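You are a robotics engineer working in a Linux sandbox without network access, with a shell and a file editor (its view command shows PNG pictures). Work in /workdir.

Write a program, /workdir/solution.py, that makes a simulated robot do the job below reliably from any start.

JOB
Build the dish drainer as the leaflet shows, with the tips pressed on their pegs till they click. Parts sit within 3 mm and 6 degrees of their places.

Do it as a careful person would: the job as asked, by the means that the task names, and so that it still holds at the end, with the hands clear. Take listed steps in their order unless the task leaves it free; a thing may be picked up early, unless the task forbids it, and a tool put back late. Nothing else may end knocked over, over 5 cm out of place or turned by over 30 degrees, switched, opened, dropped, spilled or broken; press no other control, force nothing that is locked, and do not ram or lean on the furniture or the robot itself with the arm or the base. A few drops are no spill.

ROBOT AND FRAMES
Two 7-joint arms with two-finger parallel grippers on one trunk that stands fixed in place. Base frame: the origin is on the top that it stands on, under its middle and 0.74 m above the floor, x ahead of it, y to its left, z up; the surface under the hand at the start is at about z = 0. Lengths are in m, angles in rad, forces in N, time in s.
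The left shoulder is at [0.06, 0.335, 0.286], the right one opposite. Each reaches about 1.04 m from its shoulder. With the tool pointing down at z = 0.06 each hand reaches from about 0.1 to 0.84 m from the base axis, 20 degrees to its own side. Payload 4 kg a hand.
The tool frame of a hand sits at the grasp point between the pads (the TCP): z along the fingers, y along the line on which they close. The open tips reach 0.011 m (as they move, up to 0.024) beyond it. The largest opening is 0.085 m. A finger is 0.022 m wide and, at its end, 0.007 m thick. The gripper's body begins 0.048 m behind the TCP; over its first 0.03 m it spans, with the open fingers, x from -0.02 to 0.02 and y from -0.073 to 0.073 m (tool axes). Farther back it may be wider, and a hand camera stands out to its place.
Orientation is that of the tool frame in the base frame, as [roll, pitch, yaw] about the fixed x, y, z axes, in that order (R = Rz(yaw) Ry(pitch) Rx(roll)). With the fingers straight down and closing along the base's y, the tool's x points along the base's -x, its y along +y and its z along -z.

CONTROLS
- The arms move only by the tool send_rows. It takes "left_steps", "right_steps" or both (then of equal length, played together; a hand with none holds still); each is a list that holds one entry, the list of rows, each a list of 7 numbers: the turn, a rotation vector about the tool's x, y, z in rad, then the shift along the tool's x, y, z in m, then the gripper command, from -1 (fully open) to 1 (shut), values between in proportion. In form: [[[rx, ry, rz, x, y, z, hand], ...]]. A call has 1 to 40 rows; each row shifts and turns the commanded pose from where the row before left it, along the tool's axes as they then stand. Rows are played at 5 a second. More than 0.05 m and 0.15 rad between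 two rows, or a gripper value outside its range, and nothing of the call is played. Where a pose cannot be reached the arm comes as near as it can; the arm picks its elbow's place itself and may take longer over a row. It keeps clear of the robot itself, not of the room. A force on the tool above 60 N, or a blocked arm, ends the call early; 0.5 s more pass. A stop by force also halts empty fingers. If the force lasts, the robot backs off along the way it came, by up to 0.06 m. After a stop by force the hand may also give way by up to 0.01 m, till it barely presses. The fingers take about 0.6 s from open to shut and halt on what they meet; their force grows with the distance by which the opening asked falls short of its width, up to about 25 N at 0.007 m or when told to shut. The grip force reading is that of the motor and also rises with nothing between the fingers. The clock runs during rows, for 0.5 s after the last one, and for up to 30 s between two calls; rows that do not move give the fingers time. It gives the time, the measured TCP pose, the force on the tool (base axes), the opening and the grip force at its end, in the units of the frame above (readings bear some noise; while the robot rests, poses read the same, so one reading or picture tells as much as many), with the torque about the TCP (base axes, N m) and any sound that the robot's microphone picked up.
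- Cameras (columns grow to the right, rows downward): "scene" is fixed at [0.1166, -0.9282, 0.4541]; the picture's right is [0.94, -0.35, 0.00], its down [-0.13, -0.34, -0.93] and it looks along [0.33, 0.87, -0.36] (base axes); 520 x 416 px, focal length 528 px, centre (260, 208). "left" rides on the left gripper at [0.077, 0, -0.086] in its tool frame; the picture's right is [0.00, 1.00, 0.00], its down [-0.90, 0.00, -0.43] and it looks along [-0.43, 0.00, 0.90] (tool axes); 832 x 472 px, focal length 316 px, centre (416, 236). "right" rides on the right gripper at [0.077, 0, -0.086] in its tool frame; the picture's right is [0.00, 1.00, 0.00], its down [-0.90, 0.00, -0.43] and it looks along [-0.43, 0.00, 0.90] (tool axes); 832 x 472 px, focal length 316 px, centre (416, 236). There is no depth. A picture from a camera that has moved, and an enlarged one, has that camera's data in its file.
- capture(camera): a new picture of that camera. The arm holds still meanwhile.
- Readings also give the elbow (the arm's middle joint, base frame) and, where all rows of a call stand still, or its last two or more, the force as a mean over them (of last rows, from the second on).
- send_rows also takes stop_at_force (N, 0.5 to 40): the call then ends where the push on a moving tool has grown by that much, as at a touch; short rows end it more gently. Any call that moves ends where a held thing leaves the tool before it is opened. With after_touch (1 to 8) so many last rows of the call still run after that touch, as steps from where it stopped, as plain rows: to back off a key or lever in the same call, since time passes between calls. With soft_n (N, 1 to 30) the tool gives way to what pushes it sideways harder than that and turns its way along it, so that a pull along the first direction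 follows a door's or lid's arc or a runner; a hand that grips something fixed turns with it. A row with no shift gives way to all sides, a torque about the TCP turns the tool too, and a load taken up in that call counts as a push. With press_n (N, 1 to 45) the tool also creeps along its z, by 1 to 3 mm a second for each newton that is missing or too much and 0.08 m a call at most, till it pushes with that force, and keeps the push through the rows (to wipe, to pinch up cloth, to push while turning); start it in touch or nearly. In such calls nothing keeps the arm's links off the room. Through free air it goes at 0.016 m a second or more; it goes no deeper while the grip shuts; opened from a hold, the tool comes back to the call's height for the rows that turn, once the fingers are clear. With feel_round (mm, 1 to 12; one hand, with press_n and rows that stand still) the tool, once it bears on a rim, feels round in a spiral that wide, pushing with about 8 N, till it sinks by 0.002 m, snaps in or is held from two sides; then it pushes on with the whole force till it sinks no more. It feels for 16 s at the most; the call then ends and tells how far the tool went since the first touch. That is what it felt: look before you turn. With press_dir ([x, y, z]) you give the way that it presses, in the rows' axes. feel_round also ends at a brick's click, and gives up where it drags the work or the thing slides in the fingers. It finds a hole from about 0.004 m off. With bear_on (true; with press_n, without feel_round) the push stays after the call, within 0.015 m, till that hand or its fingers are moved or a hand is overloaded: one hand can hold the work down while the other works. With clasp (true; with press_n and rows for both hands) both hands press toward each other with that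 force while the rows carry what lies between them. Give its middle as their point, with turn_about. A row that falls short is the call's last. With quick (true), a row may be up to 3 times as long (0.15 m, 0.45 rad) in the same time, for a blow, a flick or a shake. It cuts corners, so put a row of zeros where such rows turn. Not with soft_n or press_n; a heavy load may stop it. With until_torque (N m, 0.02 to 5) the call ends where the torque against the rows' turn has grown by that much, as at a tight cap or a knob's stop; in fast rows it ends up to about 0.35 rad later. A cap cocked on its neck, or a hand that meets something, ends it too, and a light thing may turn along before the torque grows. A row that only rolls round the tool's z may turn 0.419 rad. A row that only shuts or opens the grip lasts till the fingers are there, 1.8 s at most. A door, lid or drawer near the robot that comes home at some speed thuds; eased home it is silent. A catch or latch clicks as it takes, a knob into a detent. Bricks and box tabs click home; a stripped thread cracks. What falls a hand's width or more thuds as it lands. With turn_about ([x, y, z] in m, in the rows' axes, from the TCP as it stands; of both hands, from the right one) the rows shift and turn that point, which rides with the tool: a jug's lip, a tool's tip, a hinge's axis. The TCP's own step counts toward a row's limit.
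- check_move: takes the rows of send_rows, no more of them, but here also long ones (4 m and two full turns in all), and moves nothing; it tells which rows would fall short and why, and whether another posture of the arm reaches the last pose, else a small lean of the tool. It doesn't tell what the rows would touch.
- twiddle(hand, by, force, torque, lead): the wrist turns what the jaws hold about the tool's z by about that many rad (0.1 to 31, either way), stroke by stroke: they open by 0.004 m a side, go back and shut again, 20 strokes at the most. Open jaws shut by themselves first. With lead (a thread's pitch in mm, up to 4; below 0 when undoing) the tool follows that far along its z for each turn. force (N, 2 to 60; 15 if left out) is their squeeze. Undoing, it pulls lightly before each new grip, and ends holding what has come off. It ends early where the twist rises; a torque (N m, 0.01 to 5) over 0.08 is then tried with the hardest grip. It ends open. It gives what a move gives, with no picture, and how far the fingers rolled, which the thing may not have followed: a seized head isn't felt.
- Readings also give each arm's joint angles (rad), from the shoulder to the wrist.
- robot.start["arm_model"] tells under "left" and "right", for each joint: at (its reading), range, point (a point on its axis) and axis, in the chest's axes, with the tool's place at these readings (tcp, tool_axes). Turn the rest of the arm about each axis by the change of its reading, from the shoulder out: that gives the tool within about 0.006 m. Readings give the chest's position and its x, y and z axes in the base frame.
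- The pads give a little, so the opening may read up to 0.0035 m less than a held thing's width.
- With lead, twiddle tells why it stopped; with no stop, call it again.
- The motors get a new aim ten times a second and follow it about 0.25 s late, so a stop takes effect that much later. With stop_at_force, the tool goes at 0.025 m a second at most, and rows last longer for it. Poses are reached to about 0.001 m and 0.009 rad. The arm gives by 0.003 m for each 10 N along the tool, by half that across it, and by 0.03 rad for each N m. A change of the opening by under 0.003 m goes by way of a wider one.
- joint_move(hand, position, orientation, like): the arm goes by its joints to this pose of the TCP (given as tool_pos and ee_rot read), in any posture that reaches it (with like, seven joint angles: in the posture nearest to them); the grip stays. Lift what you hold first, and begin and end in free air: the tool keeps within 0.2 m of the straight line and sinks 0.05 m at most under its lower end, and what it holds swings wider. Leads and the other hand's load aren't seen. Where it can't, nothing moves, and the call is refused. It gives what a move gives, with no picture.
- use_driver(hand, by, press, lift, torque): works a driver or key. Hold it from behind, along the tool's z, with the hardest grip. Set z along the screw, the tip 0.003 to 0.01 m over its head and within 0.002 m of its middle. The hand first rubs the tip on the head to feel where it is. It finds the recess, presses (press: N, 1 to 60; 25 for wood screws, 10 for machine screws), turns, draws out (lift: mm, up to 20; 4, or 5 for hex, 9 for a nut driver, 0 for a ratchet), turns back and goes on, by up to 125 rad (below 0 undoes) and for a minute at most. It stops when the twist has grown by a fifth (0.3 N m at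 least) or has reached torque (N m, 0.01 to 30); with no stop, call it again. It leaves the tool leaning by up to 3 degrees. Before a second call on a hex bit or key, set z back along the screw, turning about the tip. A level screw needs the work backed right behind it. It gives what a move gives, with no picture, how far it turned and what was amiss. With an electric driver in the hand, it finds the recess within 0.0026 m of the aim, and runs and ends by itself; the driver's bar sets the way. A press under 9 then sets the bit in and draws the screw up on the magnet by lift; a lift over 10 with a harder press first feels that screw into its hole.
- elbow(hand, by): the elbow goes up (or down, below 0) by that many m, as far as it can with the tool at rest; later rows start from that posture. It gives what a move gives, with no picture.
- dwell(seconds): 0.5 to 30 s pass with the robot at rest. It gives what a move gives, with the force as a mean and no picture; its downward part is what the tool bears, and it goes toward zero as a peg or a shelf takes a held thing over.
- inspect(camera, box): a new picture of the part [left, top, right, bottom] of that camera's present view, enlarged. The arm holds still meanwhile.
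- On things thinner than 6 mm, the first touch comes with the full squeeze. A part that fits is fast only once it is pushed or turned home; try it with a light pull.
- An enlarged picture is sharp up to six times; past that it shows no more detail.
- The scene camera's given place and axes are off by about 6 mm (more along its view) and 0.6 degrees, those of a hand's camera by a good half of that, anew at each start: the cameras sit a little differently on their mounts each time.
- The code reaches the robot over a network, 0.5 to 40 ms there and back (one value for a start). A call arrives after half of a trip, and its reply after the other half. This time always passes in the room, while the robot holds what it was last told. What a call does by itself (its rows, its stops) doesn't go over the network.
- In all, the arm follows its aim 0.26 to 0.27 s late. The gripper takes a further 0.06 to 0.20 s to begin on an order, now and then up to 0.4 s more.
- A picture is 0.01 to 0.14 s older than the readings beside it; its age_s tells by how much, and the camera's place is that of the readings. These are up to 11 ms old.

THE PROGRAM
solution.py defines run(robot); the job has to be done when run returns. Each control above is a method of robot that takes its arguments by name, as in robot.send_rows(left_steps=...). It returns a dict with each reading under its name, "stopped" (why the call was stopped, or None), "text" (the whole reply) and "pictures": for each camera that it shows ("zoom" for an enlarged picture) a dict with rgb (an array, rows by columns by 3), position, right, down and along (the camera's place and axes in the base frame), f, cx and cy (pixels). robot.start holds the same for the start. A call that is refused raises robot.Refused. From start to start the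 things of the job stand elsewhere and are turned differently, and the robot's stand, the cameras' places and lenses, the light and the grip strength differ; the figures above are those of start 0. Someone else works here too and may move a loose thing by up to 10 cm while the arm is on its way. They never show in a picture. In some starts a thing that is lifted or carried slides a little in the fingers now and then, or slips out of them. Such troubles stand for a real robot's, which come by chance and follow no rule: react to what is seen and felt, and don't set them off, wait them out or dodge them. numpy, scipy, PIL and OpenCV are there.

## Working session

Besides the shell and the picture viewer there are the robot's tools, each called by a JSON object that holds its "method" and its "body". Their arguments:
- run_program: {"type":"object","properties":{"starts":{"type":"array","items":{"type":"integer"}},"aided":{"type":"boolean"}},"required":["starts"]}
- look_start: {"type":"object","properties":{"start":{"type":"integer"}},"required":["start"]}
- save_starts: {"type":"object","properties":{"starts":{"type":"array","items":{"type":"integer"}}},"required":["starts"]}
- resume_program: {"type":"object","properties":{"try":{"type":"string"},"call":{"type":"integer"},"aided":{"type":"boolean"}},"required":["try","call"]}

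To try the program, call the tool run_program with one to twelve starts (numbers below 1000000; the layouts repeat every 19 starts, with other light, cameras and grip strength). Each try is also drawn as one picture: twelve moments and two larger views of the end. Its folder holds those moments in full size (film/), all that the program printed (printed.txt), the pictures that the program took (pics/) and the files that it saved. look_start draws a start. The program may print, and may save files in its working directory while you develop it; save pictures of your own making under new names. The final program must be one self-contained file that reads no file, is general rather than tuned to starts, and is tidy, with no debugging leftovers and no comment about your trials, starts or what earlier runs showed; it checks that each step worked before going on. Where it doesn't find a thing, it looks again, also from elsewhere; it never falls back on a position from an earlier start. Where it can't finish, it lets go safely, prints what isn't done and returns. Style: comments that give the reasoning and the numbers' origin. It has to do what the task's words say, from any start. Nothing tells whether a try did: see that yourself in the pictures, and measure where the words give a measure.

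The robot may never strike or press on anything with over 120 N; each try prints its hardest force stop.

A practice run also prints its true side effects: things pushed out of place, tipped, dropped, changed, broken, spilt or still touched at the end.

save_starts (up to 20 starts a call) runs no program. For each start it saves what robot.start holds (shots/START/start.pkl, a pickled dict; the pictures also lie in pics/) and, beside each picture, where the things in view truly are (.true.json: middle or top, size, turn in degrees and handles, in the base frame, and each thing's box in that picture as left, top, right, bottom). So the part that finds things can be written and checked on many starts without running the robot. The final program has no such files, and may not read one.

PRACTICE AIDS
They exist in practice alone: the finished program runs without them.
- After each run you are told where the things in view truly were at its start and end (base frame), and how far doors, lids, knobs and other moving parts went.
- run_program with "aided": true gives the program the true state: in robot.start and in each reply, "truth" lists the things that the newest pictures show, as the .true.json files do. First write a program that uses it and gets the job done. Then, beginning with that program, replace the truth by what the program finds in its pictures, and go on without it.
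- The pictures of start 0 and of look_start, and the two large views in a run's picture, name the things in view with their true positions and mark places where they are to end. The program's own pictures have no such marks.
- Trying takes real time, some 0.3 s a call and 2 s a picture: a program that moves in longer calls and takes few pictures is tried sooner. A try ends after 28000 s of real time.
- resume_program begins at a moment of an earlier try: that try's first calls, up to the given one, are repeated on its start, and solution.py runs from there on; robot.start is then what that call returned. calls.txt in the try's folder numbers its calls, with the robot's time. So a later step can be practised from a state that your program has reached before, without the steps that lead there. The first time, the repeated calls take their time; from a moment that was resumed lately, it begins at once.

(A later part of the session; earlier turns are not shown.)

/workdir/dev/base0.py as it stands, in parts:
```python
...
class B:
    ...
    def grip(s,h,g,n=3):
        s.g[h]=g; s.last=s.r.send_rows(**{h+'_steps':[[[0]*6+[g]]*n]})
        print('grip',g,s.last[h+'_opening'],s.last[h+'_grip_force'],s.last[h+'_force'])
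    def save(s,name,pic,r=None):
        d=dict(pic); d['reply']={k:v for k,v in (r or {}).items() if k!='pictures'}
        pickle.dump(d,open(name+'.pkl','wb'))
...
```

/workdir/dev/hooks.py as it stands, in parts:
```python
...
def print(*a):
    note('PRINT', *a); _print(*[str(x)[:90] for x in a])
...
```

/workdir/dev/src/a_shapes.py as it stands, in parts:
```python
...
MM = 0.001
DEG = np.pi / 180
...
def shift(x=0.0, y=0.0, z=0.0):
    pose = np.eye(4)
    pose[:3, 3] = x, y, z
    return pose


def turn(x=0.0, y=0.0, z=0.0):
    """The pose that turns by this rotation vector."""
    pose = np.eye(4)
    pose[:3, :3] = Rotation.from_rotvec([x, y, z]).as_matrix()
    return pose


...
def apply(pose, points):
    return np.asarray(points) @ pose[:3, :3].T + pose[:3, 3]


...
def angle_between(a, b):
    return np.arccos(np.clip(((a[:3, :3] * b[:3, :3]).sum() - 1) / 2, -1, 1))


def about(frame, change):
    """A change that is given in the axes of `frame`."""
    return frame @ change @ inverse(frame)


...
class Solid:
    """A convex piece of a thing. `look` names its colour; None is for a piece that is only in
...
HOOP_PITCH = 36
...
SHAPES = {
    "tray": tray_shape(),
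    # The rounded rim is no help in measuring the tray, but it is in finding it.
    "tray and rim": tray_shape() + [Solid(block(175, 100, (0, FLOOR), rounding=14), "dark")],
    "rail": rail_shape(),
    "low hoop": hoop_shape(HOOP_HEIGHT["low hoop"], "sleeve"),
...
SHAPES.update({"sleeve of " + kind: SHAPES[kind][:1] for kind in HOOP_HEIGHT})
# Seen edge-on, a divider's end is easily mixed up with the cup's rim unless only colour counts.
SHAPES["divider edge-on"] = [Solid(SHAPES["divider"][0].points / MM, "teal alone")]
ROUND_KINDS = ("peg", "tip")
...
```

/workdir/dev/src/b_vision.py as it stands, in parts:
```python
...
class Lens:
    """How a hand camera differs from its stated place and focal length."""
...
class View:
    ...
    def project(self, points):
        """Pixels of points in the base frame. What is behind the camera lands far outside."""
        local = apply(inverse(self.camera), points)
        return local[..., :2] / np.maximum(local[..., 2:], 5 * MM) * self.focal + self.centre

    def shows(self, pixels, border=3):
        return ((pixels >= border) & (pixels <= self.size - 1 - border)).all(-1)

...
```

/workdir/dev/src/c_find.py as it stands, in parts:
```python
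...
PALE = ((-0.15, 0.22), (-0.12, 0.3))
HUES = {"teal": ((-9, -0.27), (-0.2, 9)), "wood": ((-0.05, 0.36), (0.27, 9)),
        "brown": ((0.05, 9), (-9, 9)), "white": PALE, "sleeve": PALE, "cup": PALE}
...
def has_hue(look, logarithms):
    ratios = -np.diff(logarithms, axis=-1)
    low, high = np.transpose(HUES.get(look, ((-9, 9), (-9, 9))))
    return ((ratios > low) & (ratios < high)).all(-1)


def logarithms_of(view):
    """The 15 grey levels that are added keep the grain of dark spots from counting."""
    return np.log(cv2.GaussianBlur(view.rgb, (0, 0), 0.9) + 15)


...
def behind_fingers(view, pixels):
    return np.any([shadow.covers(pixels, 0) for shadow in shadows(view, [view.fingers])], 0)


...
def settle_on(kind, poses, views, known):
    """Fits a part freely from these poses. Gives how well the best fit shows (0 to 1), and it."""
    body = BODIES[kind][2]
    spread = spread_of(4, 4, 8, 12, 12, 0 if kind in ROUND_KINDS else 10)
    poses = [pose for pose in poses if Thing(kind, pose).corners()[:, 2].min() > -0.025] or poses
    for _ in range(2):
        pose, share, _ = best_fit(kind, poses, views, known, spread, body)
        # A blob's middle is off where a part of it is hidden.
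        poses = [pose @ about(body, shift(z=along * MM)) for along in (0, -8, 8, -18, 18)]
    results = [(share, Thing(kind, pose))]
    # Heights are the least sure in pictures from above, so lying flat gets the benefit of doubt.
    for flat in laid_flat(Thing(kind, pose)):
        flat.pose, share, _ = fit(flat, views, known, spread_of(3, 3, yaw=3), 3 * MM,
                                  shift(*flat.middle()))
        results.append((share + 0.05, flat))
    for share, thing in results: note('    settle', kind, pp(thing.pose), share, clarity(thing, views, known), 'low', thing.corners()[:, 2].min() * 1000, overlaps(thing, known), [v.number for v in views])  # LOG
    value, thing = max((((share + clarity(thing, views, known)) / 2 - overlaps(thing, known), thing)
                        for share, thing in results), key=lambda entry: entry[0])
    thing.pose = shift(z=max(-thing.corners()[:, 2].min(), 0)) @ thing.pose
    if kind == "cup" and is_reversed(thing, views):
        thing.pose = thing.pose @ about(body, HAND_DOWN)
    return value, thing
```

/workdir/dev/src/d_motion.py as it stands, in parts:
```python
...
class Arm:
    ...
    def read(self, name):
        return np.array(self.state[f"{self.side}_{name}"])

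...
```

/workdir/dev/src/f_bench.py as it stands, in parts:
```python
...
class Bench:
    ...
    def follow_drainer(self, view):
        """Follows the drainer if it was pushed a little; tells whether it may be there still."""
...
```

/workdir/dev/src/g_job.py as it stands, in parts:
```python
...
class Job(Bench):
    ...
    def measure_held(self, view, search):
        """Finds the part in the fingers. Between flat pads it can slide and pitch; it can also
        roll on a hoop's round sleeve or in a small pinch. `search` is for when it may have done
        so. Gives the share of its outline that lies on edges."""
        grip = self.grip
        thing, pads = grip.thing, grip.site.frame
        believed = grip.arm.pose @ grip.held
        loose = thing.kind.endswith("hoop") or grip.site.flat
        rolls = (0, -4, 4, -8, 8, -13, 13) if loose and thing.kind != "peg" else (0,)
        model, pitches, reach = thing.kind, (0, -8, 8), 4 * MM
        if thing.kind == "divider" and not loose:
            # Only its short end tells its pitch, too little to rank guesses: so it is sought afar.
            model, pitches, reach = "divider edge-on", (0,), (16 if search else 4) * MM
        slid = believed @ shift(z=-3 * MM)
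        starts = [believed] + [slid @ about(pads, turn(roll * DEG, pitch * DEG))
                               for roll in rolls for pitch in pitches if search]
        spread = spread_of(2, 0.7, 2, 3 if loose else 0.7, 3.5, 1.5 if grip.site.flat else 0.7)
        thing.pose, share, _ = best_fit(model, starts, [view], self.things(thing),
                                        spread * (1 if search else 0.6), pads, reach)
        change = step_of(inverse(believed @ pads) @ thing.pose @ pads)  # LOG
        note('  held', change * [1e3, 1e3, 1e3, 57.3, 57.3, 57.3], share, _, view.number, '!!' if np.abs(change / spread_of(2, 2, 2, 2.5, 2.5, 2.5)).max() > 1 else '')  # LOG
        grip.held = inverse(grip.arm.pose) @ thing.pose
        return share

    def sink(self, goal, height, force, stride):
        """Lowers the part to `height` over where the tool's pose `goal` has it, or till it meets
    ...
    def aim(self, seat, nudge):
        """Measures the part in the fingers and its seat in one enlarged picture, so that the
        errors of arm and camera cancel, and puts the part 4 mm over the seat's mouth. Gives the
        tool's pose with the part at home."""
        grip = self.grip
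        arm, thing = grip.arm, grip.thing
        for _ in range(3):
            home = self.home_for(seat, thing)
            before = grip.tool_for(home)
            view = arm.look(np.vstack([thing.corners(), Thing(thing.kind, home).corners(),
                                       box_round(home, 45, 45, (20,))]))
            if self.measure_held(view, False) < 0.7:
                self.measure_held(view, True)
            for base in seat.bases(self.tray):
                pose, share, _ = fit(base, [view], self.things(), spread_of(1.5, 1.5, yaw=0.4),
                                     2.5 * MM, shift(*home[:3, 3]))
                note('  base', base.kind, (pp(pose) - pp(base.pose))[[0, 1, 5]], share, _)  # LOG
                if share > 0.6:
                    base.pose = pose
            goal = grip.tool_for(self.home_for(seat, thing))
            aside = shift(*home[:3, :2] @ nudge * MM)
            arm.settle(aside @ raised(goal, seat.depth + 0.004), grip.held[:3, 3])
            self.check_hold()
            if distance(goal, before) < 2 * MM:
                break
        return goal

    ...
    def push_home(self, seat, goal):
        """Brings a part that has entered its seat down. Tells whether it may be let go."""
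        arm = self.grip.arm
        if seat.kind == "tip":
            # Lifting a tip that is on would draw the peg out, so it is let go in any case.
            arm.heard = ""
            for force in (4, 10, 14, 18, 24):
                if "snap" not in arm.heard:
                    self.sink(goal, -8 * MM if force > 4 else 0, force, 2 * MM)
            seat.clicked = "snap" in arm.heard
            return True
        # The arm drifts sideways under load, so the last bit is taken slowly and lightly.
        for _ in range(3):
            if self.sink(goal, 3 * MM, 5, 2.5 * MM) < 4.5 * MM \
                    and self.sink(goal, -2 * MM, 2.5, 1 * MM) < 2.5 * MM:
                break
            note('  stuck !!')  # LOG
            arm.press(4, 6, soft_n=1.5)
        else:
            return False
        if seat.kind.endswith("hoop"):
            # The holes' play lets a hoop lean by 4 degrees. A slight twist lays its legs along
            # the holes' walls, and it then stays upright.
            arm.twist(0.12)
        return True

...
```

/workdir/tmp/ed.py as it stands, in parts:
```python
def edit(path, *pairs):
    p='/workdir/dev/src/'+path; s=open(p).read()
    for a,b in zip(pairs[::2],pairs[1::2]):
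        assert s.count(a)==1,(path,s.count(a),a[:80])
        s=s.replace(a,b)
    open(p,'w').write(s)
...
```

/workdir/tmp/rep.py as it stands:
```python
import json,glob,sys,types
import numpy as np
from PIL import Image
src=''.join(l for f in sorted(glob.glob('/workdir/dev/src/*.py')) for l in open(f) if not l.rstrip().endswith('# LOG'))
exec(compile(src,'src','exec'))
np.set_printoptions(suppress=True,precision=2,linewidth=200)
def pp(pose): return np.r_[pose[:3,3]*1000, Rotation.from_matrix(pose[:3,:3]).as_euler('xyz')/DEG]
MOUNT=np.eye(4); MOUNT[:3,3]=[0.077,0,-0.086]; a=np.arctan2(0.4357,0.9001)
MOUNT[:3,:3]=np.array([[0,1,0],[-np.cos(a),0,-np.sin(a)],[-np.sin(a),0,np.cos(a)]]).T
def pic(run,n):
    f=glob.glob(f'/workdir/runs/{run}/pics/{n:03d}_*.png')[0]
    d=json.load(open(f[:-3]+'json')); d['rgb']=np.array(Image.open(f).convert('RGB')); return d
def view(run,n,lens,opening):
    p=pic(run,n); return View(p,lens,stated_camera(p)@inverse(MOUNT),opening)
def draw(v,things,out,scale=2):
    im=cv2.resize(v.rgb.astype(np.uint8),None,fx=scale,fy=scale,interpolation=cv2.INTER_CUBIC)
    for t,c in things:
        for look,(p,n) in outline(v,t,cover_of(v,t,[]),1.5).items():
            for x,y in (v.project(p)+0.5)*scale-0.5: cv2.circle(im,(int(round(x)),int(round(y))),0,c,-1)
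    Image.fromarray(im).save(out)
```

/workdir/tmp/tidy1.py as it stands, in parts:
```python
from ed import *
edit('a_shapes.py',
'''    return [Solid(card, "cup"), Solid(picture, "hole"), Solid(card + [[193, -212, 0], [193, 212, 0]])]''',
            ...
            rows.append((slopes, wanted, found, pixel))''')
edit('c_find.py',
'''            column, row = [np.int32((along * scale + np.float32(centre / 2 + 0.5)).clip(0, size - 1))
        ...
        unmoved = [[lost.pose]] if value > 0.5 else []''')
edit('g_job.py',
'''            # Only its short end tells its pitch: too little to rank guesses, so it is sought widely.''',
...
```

View /workdir/tmp/m1.png

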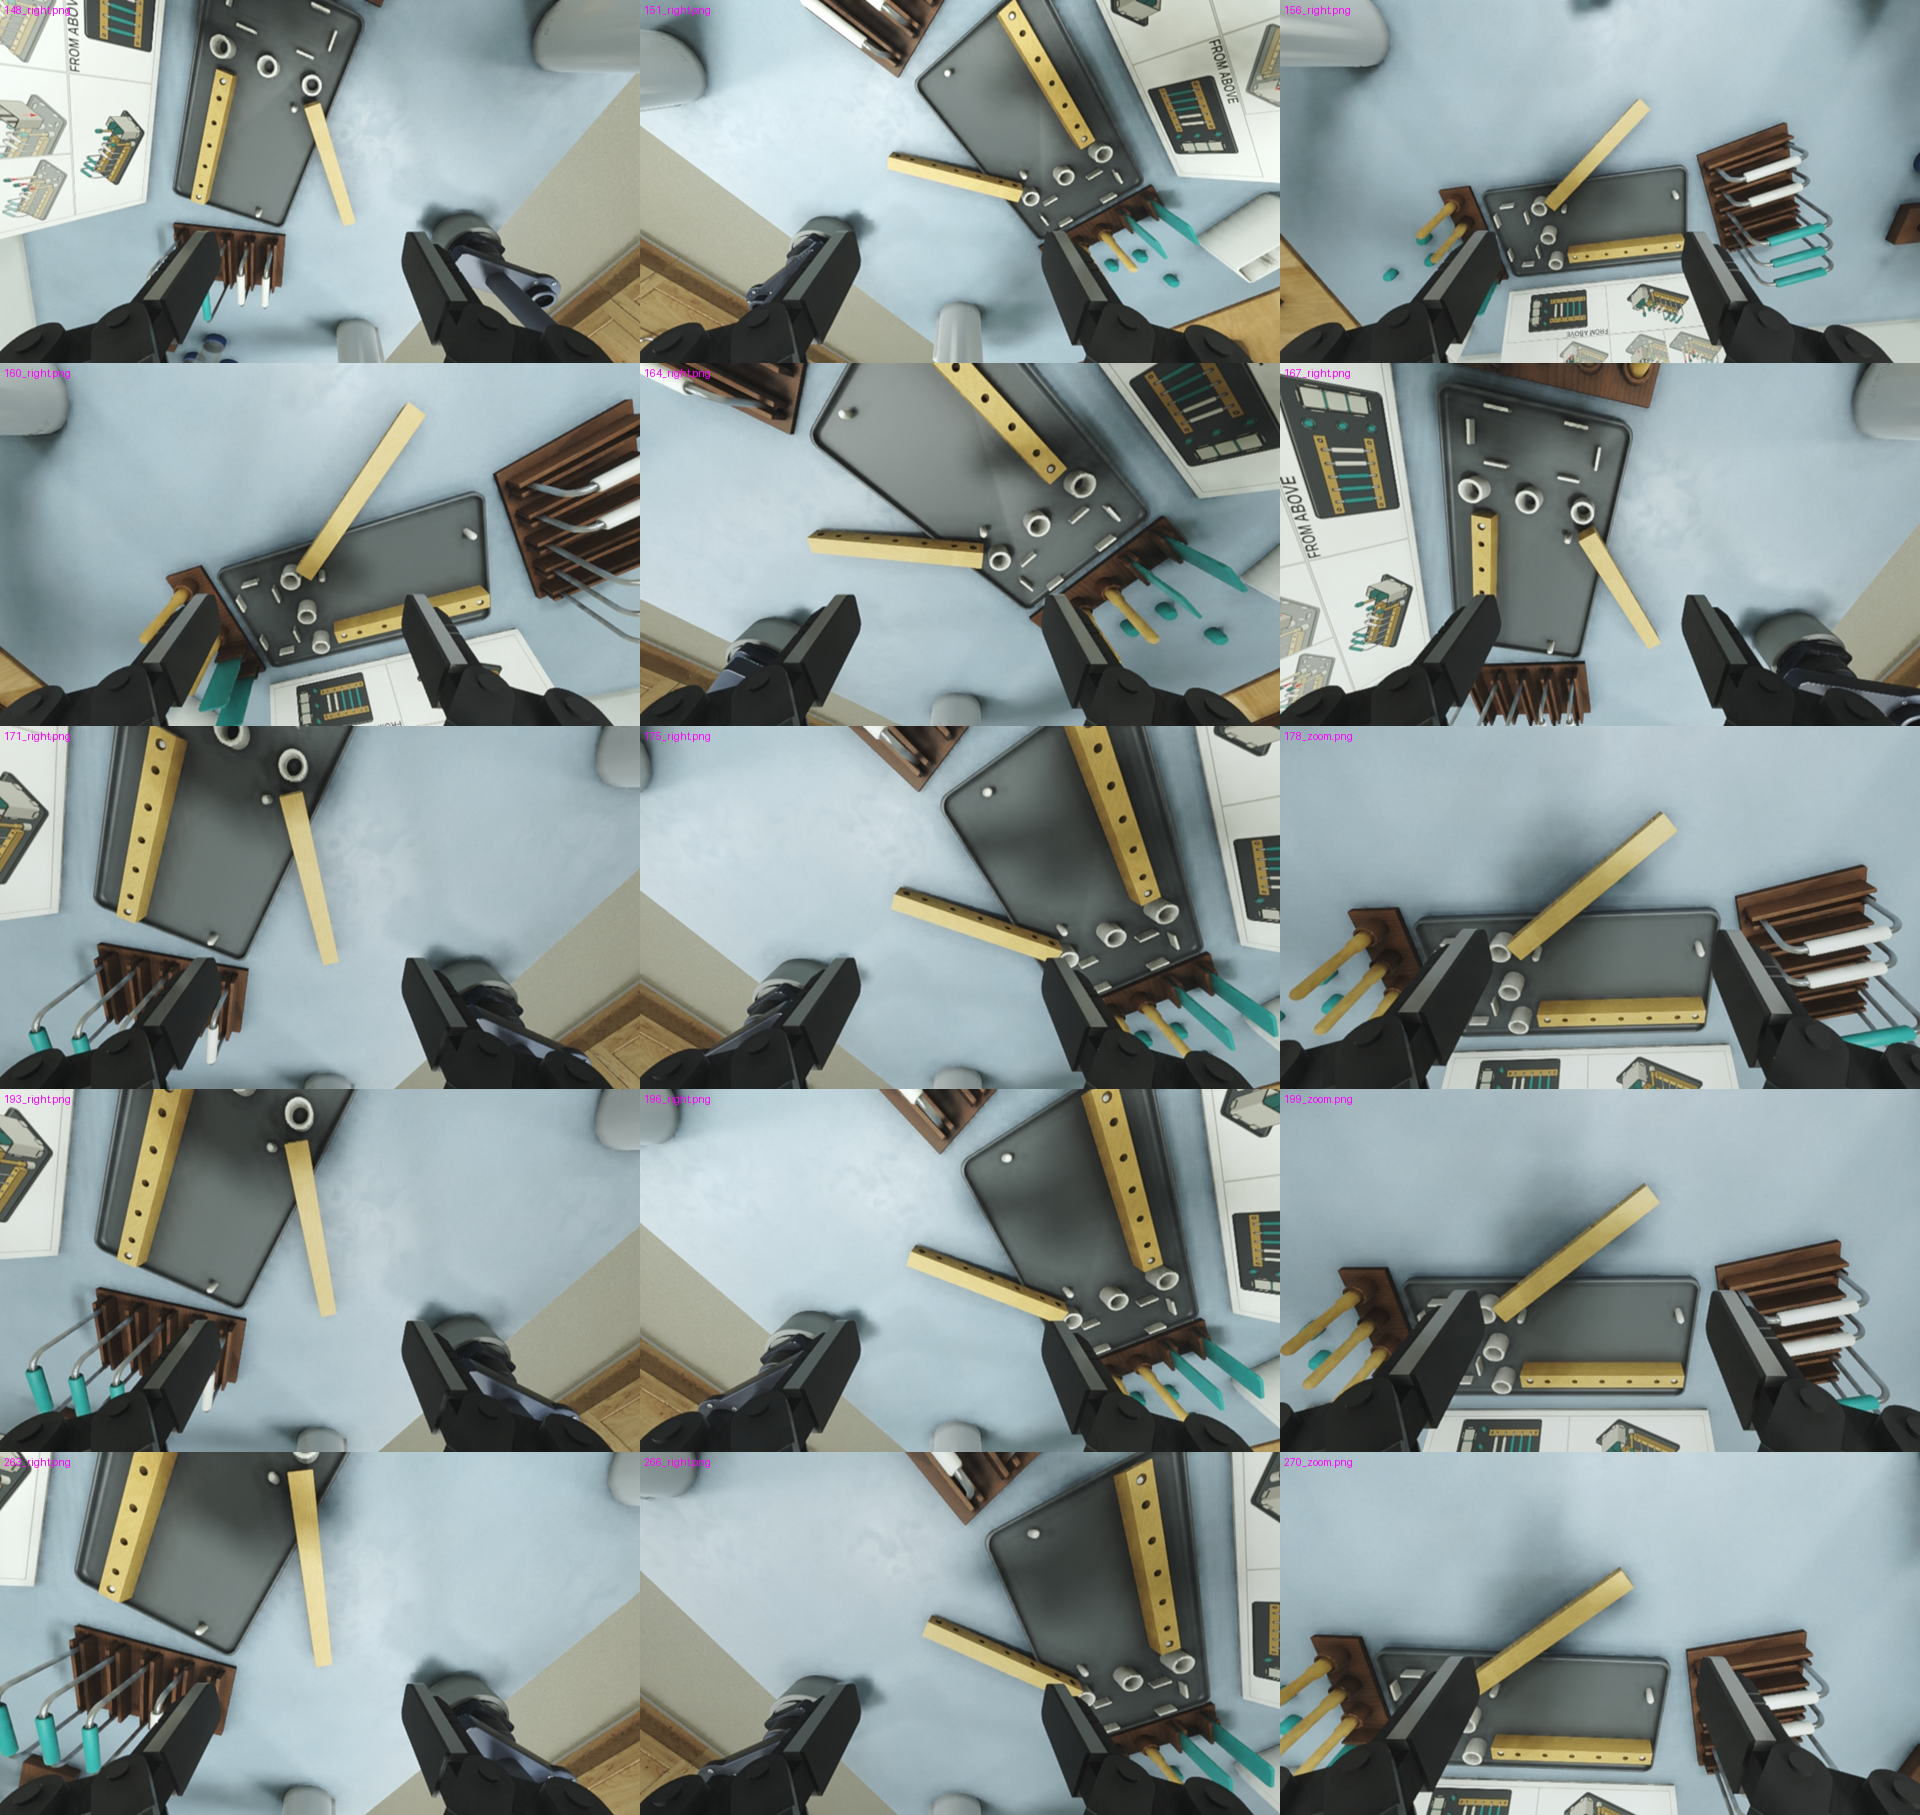

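```bash
cd /workdir/tmp; cat > r5.py <<'EOF'
exec(open('rep.py').read())
ims=[]
for n in (148,160,171,263):
    v=view('028_start181',n,Lens(),0.085); L=logarithms_of(v); r=-np.diff(L,axis=-1)
    im=v.rgb.astype(np.uint8).copy(); im[has_hue('wood',L)]=(255,0,0); ims.append(im)
    m=(r[...,1]>0.12)&(v.rgb[...,0]>170)
    print(n,np.percentile(r[m],[5,25,50,75,95],axis=0).T, 'table',np.median(r.reshape(-1,2),0))
Image.fromarray(np.vstack([np.hstack(ims[:2]),np.hstack(ims[2:])])).save('m1.png')
EOF
python r5.py; cat sets.py | head -70; ls /workdir/shots | wc -l
```

```text
148 [[0.01 0.03 0.06 0.08 0.12]
 [0.13 0.16 0.27 0.41 0.47]] table [-0.07  0.02]
160 [[0.04 0.05 0.06 0.09 0.13]
 [0.24 0.26 0.33 0.42 0.55]] table [-0.1  -0.02]
171 [[0.04 0.05 0.07 0.09 0.12]
 [0.23 0.27 0.39 0.44 0.51]] table [-0.08 -0.02]
263 [[0.04 0.05 0.08 0.09 0.12]
 [0.23 0.27 0.4  0.45 0.52]] table [-0.08 -0.02]
import sys,time,json,itertools; sys.path.insert(0,'/workdir/dev')
from ut import *
import ut
ns=full(); globals().update({k:v for k,v in ns.items() if k not in ('view','print')})
vw=lambda r,n: ut.view(ns,r,n)
def truth(s):
    T={}
    for f in glob.glob(f'/workdir/shots/{s%19}/pics/*.true.json'):
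        for t in json.load(open(f))['things']: T[(t['name'],tuple(t['centre']))]=t
    return list(T.values())
def survey(run):
    d=rundir(run); vs=[vw(run,k) for k in range(1,7)]
    for f in sorted(glob.glob(d+'/v*.pkl'))[::-1]:
        p=pickle.load(open(f,'rb'))
        for v in vs:
            if v.side==p['side'] and v.lens.scale==1: v.lens.offset=p['offset']; v.lens.scale=p['scale']
        if all(v.lens.scale!=1 for v in vs): break
    for k,v in enumerate(vs): v.number=k+1
    return vs
RUNS=['015_start%d'%s for s in (101,102,103)]+['017_start%d'%s for s in range(105,117) if s!=108]
19
```

View /workdir/tmp/m1.png

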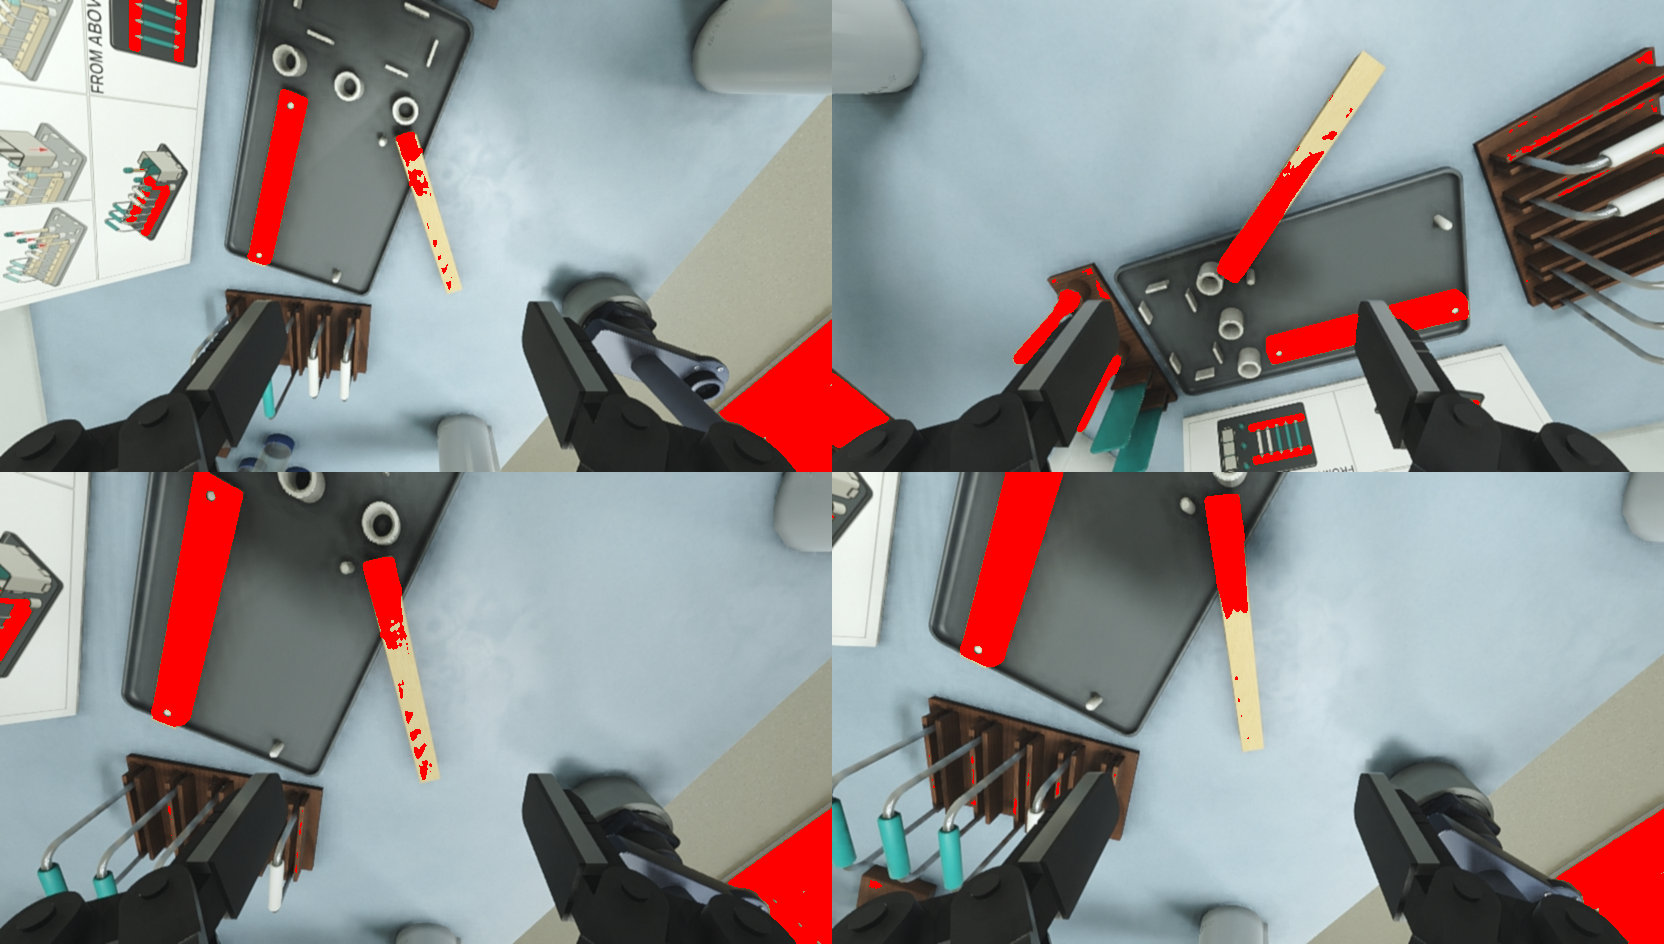

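```bash
cd /workdir/tmp; cat > r6.py <<'EOF'
exec(open('rep.py').read())
import re,os
def truth(s):
    T={}
    for f in glob.glob(f'/workdir/shots/{s%19}/pics/*.true.json'):
        for t in json.load(open(f))['things']: T[(t['name'],tuple(t['centre']))]=t
    return list(T.values())
rows=[]
for d in sorted(glob.glob('/workdir/runs/0[12]*_start*')):
    run=os.path.basename(d); s=int(run.split('start')[1].split('_')[0])
    if int(run[:3])<15 or int(run[:3]) in (25,26,27): continue
    ns=sorted(int(os.path.basename(f).split('_')[0]) for f in glob.glob(d+'/pics/*.png'))
    ns=[n for n in ns if 0<n<35]
    if len(ns)<6: continue
    T=truth(s)
    for side in ('left','right'):
        wood=[];table=[];pale=[];floor=[]
        for n in ns:
            if not glob.glob(d+f'/pics/{n:03d}_{side}.png'): continue
            v=view(run,n,Lens(),0.085); L=logarithms_of(v); r=np.dstack([-np.diff(L,axis=-1),np.exp(L[...,1])-15]).astype(np.float32)
            def samp(pts):
                px=v.project(pts); ok=v.shows(px)&~behind_fingers(v,px)&~behind_fingers(v,px+[0,8]); px=px[ok].astype(int)
                return r[px[:,1],px[:,0]]
            for t in T:
                P=shift(t['centre'][0],t['centre'][1])@turn(z=t['yaw']*DEG)
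                if t['name']=='drainer rail':
                    for x0 in range(-90,90,30):
                        q=samp(apply(P,np.mgrid[x0:x0+30:2,-14:15:2,22:23].reshape(3,-1).T*MM))
                        if len(q)>200:
                            q=q[q[:,1]>np.percentile(q[:,1],35)]; m=np.median(q,0)
                            if m[0]>0.0: wood.append(m)
                if t['name']=='cutlery cup':
                    q=samp(apply(P,np.mgrid[-15:15:3,-15:16:3,60:61].reshape(3,-1).T*MM))
                    if len(q)>50: pale.append(np.median(q,0))
            q=samp(np.mgrid[150:700:10,-600:400:10,0:1].reshape(3,-1).T*MM)
            if len(q): table.append(np.median(q,0))
            q=samp(np.mgrid[-250:-60:10,-600:400:10,0:1].reshape(3,-1).T*MM)
            if len(q)>50: floor.append(np.median(q,0))
        if wood:
            w=np.array(wood); w=w[w[:,1].argmin()]
            f=lambda a: max(a,key=lambda m:m[1]) if a else np.zeros(3)
            rows.append((s,side,w,f(table),f(pale),f(floor)))
rows.sort(key=lambda r:r[2][1])
for r in rows[:14]: print(*r)
print(len(rows))
rows.sort(key=lambda r:-r[4][1])
for r in rows[:8]: print(*r)
for k,nm in ((2,'wood'),(3,'table'),(4,'cup'),(5,'floor')): print(nm,np.percentile([r[k] for r in rows if r[k][2]],[0,5,50,95,100],axis=0).T)
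EOF
python r6.py
```

```text
185 right [  0.06   0.21 201.88] [ -0.08  -0.04 168.48] [-0.02  0.08 85.15] [ -0.01   0.07 186.82]
152 left [  0.     0.22 254.4 ] [  0.     0.08 223.85] [0. 0. 0.] [  0.05   0.18 210.97]
184 right [  0.     0.23 254.41] [ -0.03   0.03 167.13] [  0.01   0.08 163.83] [  0.02   0.1  163.45]
137 right [  0.08   0.24 222.16] [ -0.05   0.01 169.51] [  0.02   0.12 133.11] [  0.02   0.11 162.87]
170 right [  0.02   0.25 228.56] [ -0.04  -0.   205.82] [  0.02   0.13 124.97] [  0.02   0.1  206.18]
182 left [  0.01   0.25 252.74] [  0.01   0.04 179.79] [0. 0. 0.] [  0.06   0.16 202.85]
152 right [  0.07   0.25 229.92] [ -0.     0.06 181.24] [  0.03   0.19 113.92] [  0.04   0.16 177.36]
142 right [  0.09   0.26 218.91] [ -0.03   0.01 149.12] [  0.02   0.08 164.87] [  0.04   0.11 133.43]
161 right [  0.07   0.26 196.55] [ -0.08  -0.04 156.51] [ -0.01   0.05 130.99] [  0.     0.07 173.82]
158 right [  0.06   0.26 182.85] [ -0.1   -0.05 159.68] [-0.03  0.09 80.92] [ -0.02   0.08 163.59]
185 left [  0.06   0.26 201.91] [ -0.08  -0.02 147.19] [0. 0. 0.] [ -0.02   0.06 167.01]
140 right [  0.09   0.27 228.99] [  0.01   0.03 184.24] [  0.08   0.11 141.85] [  0.07   0.12 178.04]
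156 left [  0.06   0.27 194.81] [ -0.05  -0.01 123.44] [0. 0. 0.] [ -0.02   0.1  109.81]
138 left [  0.09   0.27 221.88] [ -0.06  -0.03 172.97] [0. 0. 0.] [  0.02   0.09 180.45]
100
149 right [  0.12   0.38 184.38] [ -0.01   0.09 160.86] [  0.09   0.23 101.62] [  0.07   0.19 147.62]
164 right [  0.1    0.32 207.18] [ -0.01   0.07 169.71] [ 0.06  0.22 95.89] [  0.05   0.17 155.38]
174 right [  0.09   0.32 228.95] [ -0.03   0.05 171.04] [ 0.06  0.21 64.29] [  0.04   0.16 172.01]
162 right [  0.11   0.31 221.55] [  0.     0.04 196.91] [  0.09   0.2  129.34] [  0.07   0.16 189.12]
173 right [  0.22   0.45 151.22] [  0.04   0.06 163.27] [  0.13   0.2  124.41] [  0.13   0.21 173.1 ]
156 right [  0.13   0.38 196.08] [ -0.     0.03 139.86] [  0.11   0.2  106.05] [  0.04   0.17 116.1 ]
159 right [  0.01   0.36 250.12] [  0.03   0.06 198.39] [  0.13   0.19 148.44] [  0.1    0.2  225.51]
146 right [  0.1    0.38 182.35] [ -0.05   0.02 131.72] [ 0.1   0.19 94.73] [ -0.02   0.14 105.26]
wood [[  0.     0.01   0.1    0.16   0.23]
 [  0.21   0.25   0.32   0.44   0.52]
 [105.94 139.32 204.95 241.56 254.41]]
table [[ -0.15  -0.08  -0.03   0.03   0.06]
 [ -0.05  -0.04   0.03   0.08   0.1 ]
 [ 88.14 123.34 161.47 198.61 223.85]]
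cup [[ -0.03  -0.02   0.04   0.12   0.13]
 [  0.05   0.07   0.14   0.21   0.23]
 [ 45.04  68.81 108.41 171.72 218.19]]
floor [[ -0.07  -0.02   0.03   0.08   0.13]
 [  0.06   0.08   0.13   0.18   0.21]
 [105.26 120.43 169.2  199.   225.51]]
```

```bash
cd /workdir/tmp; cat > e1.py <<'EOF'
from ed import *
edit('c_find.py',
'''"wood": ((-0.05, 0.36), (0.27, 9)),''','''"wood": ((-0.05, 0.36), (0.21, 9)),''',
'''        # A blob's middle is off where a part of it is hidden.
        poses = [pose @ about(body, shift(z=along * MM)) for along in (0, -8, 8, -18, 18)]''',
'''        # A blob's middle is off where a part of it is hidden, and a rail's holes all look alike.
        poses = [pose @ about(body, shift(z=along * MM))
                 for along in (0, -8, 8, -18, 18, -HOOP_PITCH, HOOP_PITCH)]''')
edit('a_shapes.py',
'''# Seen edge-on, a divider's end is easily mixed up with the cup's rim unless only colour counts.
SHAPES["divider edge-on"] = [Solid(SHAPES["divider"][0].points / MM, "teal alone")]''',
'''# Seen edge-on, a divider's foot is easily mixed up with the cup's rim unless only colour counts.
# Its top lies in the fingers' shade and shows as dark.
SHAPES["divider edge-on"] = [
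    Solid(np.clip(SHAPES["divider"][0].points / MM, (-21, -2, low), (21, 2, high)), look)
    for low, high, look in ((0, 81, "teal alone"), (80, 92, "teal"))]''')
edit('g_job.py',
'''                               for roll in rolls for pitch in pitches if search]
''','''                               for roll in rolls for pitch in pitches if search]
        if thing.kind == "rail" and search:  # it looks nearly the same one hole further along
            starts += [believed @ shift(way * HOOP_PITCH * MM) for way in (1, -1)]
''',
'''        # The arm drifts sideways under load, so the last bit is taken slowly and lightly.
        for _ in range(3):
            if self.sink(goal, 3 * MM, 5, 2.5 * MM) < 4.5 * MM \\
                    and self.sink(goal, -2 * MM, 2.5, 1 * MM) < 2.5 * MM:
                break''',
'''        # A divider may have slid down in the fingers unseen, but that deep in its slot only the
        # cup's floor can stop it.
        slack = (8 if seat.kind == "divider" else 2.5) * MM
        # The arm drifts sideways under load, so the last bit is taken slowly and lightly.
        for _ in range(3):
            if self.sink(goal, 3 * MM, 5, 2.5 * MM) < slack + 2 * MM \\
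                    and self.sink(goal, -2 * MM, 2.5, 1 * MM) < slack:
                break''',
'''            self.measure_held(view, True)
            if not self.follow_drainer(view) and attempt % 2 == 0:''',
'''            self.measure_held(view, True)
            if attempt == 0:
                first_held = grip.held
            elif angle_between(grip.held, first_held) > 15 * DEG:
                break  # each miss levers it round in the fingers, toward the camera
            if not self.follow_drainer(view) and attempt % 2 == 0:''')
EOF
python e1.py; python r4.py; sed -i 's/^import json,glob,sys,types/import json,glob,sys,types,os/' rep.py; python r1.py; cat ../dev/ut.py
```

```text
0.8257403189066059 [414.52 -70.35   0.04   0.    -0.   -89.85] [ 5.42 -1.63  7.73  4.99 -9.7  -0.74]
(148, 151, 156) guess [288.1  -52.91  25.11] [-0.63  0.78 -0.06] -> 0.95 [277.96 -40.92  22.23] [ 82.8    5.41 128.97] False
(148, 151, 156) guess [312.67 144.5   18.15] [-0.27  0.52 -0.81] -> -0.92 [313.44 148.23  93.69] [ 93.64  54.34 117.79] False
(160, 164, 167) guess [285.88 -49.99  23.01] [-0.63  0.77 -0.07] -> 0.88 [278.18 -40.66  24.5 ] [158.4    5.54 128.88] False
(171, 175, 178) guess [286.52 -50.87  23.81] [-0.63  0.78 -0.05] -> 0.9 [277.75 -40.71  22.08] [173.27   5.26 128.91] False
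(263, 266, 270) guess [283.61 -47.2   23.57] [-0.63  0.77 -0.04] -> 0.96 [278.03 -41.02  22.23] [ 83.29   5.29 128.9 ] False
028_start184 (36, 40, 43, 47) 0.8332046332046332 [ 414.95 -169.87   -0.01    0.     -0.    -90.11] [ 0.63  1.48  2.51  3.67 -1.33  3.66]
632 [-0.78 -0.14 -0.87  0.03 -0.79  0.12] 0.85 foot [ 392.83 -305.61  128.03]
635 [-0.88 -0.18 -0.88  0.06 -0.86  0.03] 0.73 foot [ 394.09 -305.63   97.09]

660 [ 0.16 -0.12 -2.89 -0.01 -0.72  0.24] 0.78 foot [ 434.57 -306.26  125.85]
663 [ 0.05 -0.06 -2.71  0.02 -0.68  0.28] 0.7 foot [ 435.68 -305.09   94.58]
674 [ 0.04 -0.06 -2.78 -0.04 -0.79  0.41] 0.81 foot [ 435.85 -305.41  118.64]
677 [-0.   -0.08 -2.58  0.04 -0.69  0.25] 0.72 foot [ 435.53 -305.66   93.04]
691 [-0.02 -0.07 -2.68  0.   -0.78  0.4 ] 0.84 foot [ 436.37 -305.28  116.52]
694 [-0.13 -0.07 -2.48  0.04 -0.74  0.3 ] 0.7 foot [ 437.82 -305.96   93.08]

800 [-1.86  0.07 -1.99  0.11 -1.72  0.16] 0.74 foot [ 435.53 -306.37  125.6 ]
803 [-2.14  0.14 -1.92  0.18 -2.14  0.3 ] 0.74 foot [ 435.34 -303.48   92.91]
815 [-2.38  0.14 -1.84  0.14 -2.25  0.3 ] 0.78 foot [ 434.25 -304.91  116.48]
818 [-2.56  0.14 -1.62  0.22 -2.42  0.33] 0.68 foot [ 435.71 -303.     95.49]

934 [-2.74 -0.18 -1.02  0.07  5.65  0.11] 0.9 foot [ 436.43 -314.66  128.29]
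937 [-3.   -0.07 -0.78  0.12  6.07  0.16] 0.7 foot [ 437.83 -311.7    95.55]
028_start185 [36, 40, 43, 47] 0.8380414312617702 [414.82  29.75  -0.01   0.    -0.   -90.06] [-2.54  2.62  1.29  0.48  6.15  1.05]
511 [ 0.5   0.11  0.4  -0.06 -0.92 -0.05] 0.86 foot [ 392.02 -106.35  128.66]
514 [ 0.52  0.24  0.49 -0.11 -0.88 -0.03] 1.0 foot [ 395.17 -106.22   96.04]

539 [-1.26 -0.05 -0.23  0.02  0.36  0.04] 0.88 foot [ 436.41 -103.63  127.69]
542 [-1.55  0.09 -0.28 -0.1   0.25 -0.02] 0.81 foot [ 436.87 -105.64   96.3 ]
553 [-2.21 -0.05 -0.35  0.03 -0.29  0.08] 0.88 foot [ 435.55 -105.18  119.4 ]
557 [-2.46  0.04 -0.4  -0.04 -0.39 -0.02] 0.83 foot [ 437.24 -106.37   96.28]
569 [-4.17 -0.05 -2.51 -0.01 -2.31  0.13] 0.86 foot [ 436.41 -106.26  118.83]
572 [-4.19 -0.03 -2.73  0.02 -2.26  0.08] 0.82 foot [ 436.25 -106.9    93.78]

679 [-0.47  0.24 -0.03 -0.03 -0.36 -0.44] 0.93 foot [ 436.6  -106.12  127.81]
682 [-0.42  0.22 -0.07 -0.01 -0.35 -0.49] 0.87 foot [ 435.51 -107.21   97.4 ]
import pickle,numpy as np,glob,cv2
from PIL import Image
def ld(run,n):
    return pickle.load(open(glob.glob(f'/workdir/runs/{run}*/{n}.pkl')[0],'rb'))
def sheet(ims,name,cols=2,scale=1):
    ims=[np.ascontiguousarray(i) for i in ims]
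    h=max(i.shape[0] for i in ims); w=max(i.shape[1] for i in ims)
    ims=[np.pad(i,((0,h-i.shape[0]),(0,w-i.shape[1]),(0,0))) for i in ims]
    while len(ims)%cols: ims.append(np.zeros_like(ims[0]))
    im=np.vstack([np.hstack(ims[i:i+cols]) for i in range(0,len(ims),cols)])
    if scale!=1: im=cv2.resize(im,None,fx=scale,fy=scale,interpolation=cv2.INTER_AREA)
    Image.fromarray(im).save(f'/workdir/tmp/{name}.png')
def back(p,uv,z):
    d=p['along']+p['right']*(uv[0]-p['cx'])/p['f']+p['down']*(uv[1]-p['cy'])/p['f']
    return p['position']+d*(z-p['position'][2])/d[2]
def lib(*parts):
    ns={}
    exec(''.join(open(f).read() for f in sorted(glob.glob('/workdir/dev/src/*.py')) if not parts or f.split('/')[-1][0] in parts),ns)
    return ns
def loadview(ns,path,cal=True):
    d=pickle.load(open(path,'rb')); v=ns['View'].__new__(ns['View'])
    v.rgb=cv2.imdecode(d['jpg'],1).astype(np.float32); v.size=np.array(v.rgb.shape[1::-1]); v.stated=d['stated']; v.stated_focal=d['f']; v.centre=d['centre']
    v.lens=ns['Lens']()
    if cal: v.lens.offset=d['offset']; v.lens.scale=d['scale']
    v.tool=d['tool']; v.fingers=ns['Thing']('fingers',v.tool,ns['finger_shape'](round(d['opening']*1000))); v.slopes={}; v.side=d['side']; v.tag=d['tag']; v.opening=d['opening']
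    return v
def overlay(ns,v,things,others=(),fingers=False):
    im=v.rgb.astype(np.uint8).copy()
    for t in things:
        cover=ns['shadows'](v,[o for o in list(things)+list(others) if o is not t]+[v.fingers])
        for look,(P,n) in ns['outline'](v,t,cover,3).items():
            for q in v.project(P): im[int(round(q[1])),int(round(q[0]))]=(255,0,0)
    if fingers:
        for s in ns['shadows'](v,[v.fingers]): cv2.polylines(im,[s.pixels.clip(-5000,5000).astype(np.int32)],True,(0,255,0))
    return im
def rundir(run): return glob.glob(f'/workdir/runs/{run}*')[0]
def fits(run):
    f=open(rundir(run)+'/fits.pkl','rb'); out=[]
    while True:
        try: out.append(pickle.load(f))
        except EOFError: return out
def view(ns,run,n): return loadview(ns,rundir(run)+f'/v{n:03d}.pkl')
def shown(ns,run,n,size=(700,420),F=None):
    v=view(ns,run,n); fs=[f for f in (F or fits(run)) if f['views']==[n]]
    T=ns['Thing']; im=overlay(ns,v,[T(f['kind'],f['result'][0]) for f in fs],[T(*o) for o in fs[0]['others'] if o[0] not in ('robot','hand') and o[0] not in [f['kind'] for f in fs]] if fs else [])
    k=min(size[0]/im.shape[1],size[1]/im.shape[0])
    return cv2.resize(im,None,fx=k,fy=k,interpolation=cv2.INTER_AREA)
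def full():
    ns={}; exec(''.join(open(f).read() for f in sorted(glob.glob('/workdir/dev/src/*.py')))+open('/workdir/dev/hooks.py').read(),ns); ns['fit']=ns['_fit']; ns['note']=lambda *a: print(*[np.round(x,2) if isinstance(x,(np.ndarray,float)) else x for x in a]); return ns
def loadck(ns,run,call):
    import base64
    return ns['restore'](None,base64.b64encode(open(rundir(run)+f'/ck{call:04d}.bin','rb').read()))
def crop(ns,r,n,kind,half=0.04,size=(480,400),F=None,which=0,draw=False,gamma=1):
    v=view(ns,r,n); F=[f for f in (F or fits(r)) if f['views']==[n] and f['kind']==kind]
    T=ns['Thing']; t=T(kind,F[which]['start']); p=v.project(t.middle()); s=half/v.pixel_size(t.middle()); k=size[0]/2/s
    M=np.float32([[k,0,size[0]/2-p[0]*k],[0,k,size[1]/2-p[1]*k]])
    im=cv2.warpAffine((255*(v.rgb/255)**gamma).astype(np.uint8),M,size,flags=cv2.INTER_CUBIC)
    if draw:
        t=T(kind,F[which]['result'][0]) if draw==2 else t
        for look,(P,nn) in ns['outline'](v,t,ns['cover_of'](v,t,[T(*o) for o in F[which]['others'] if o[0] not in ('robot','hand') and not (o[0]==kind and np.abs(o[1]-t.pose)[:3,3].max()<.015)]),1.5).items():
            for q in v.project(P)@M[:,:2].T+M[:,2]: cv2.circle(im,(int(q[0]),int(q[1])),1,(255,0,0),-1)
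    return im
```

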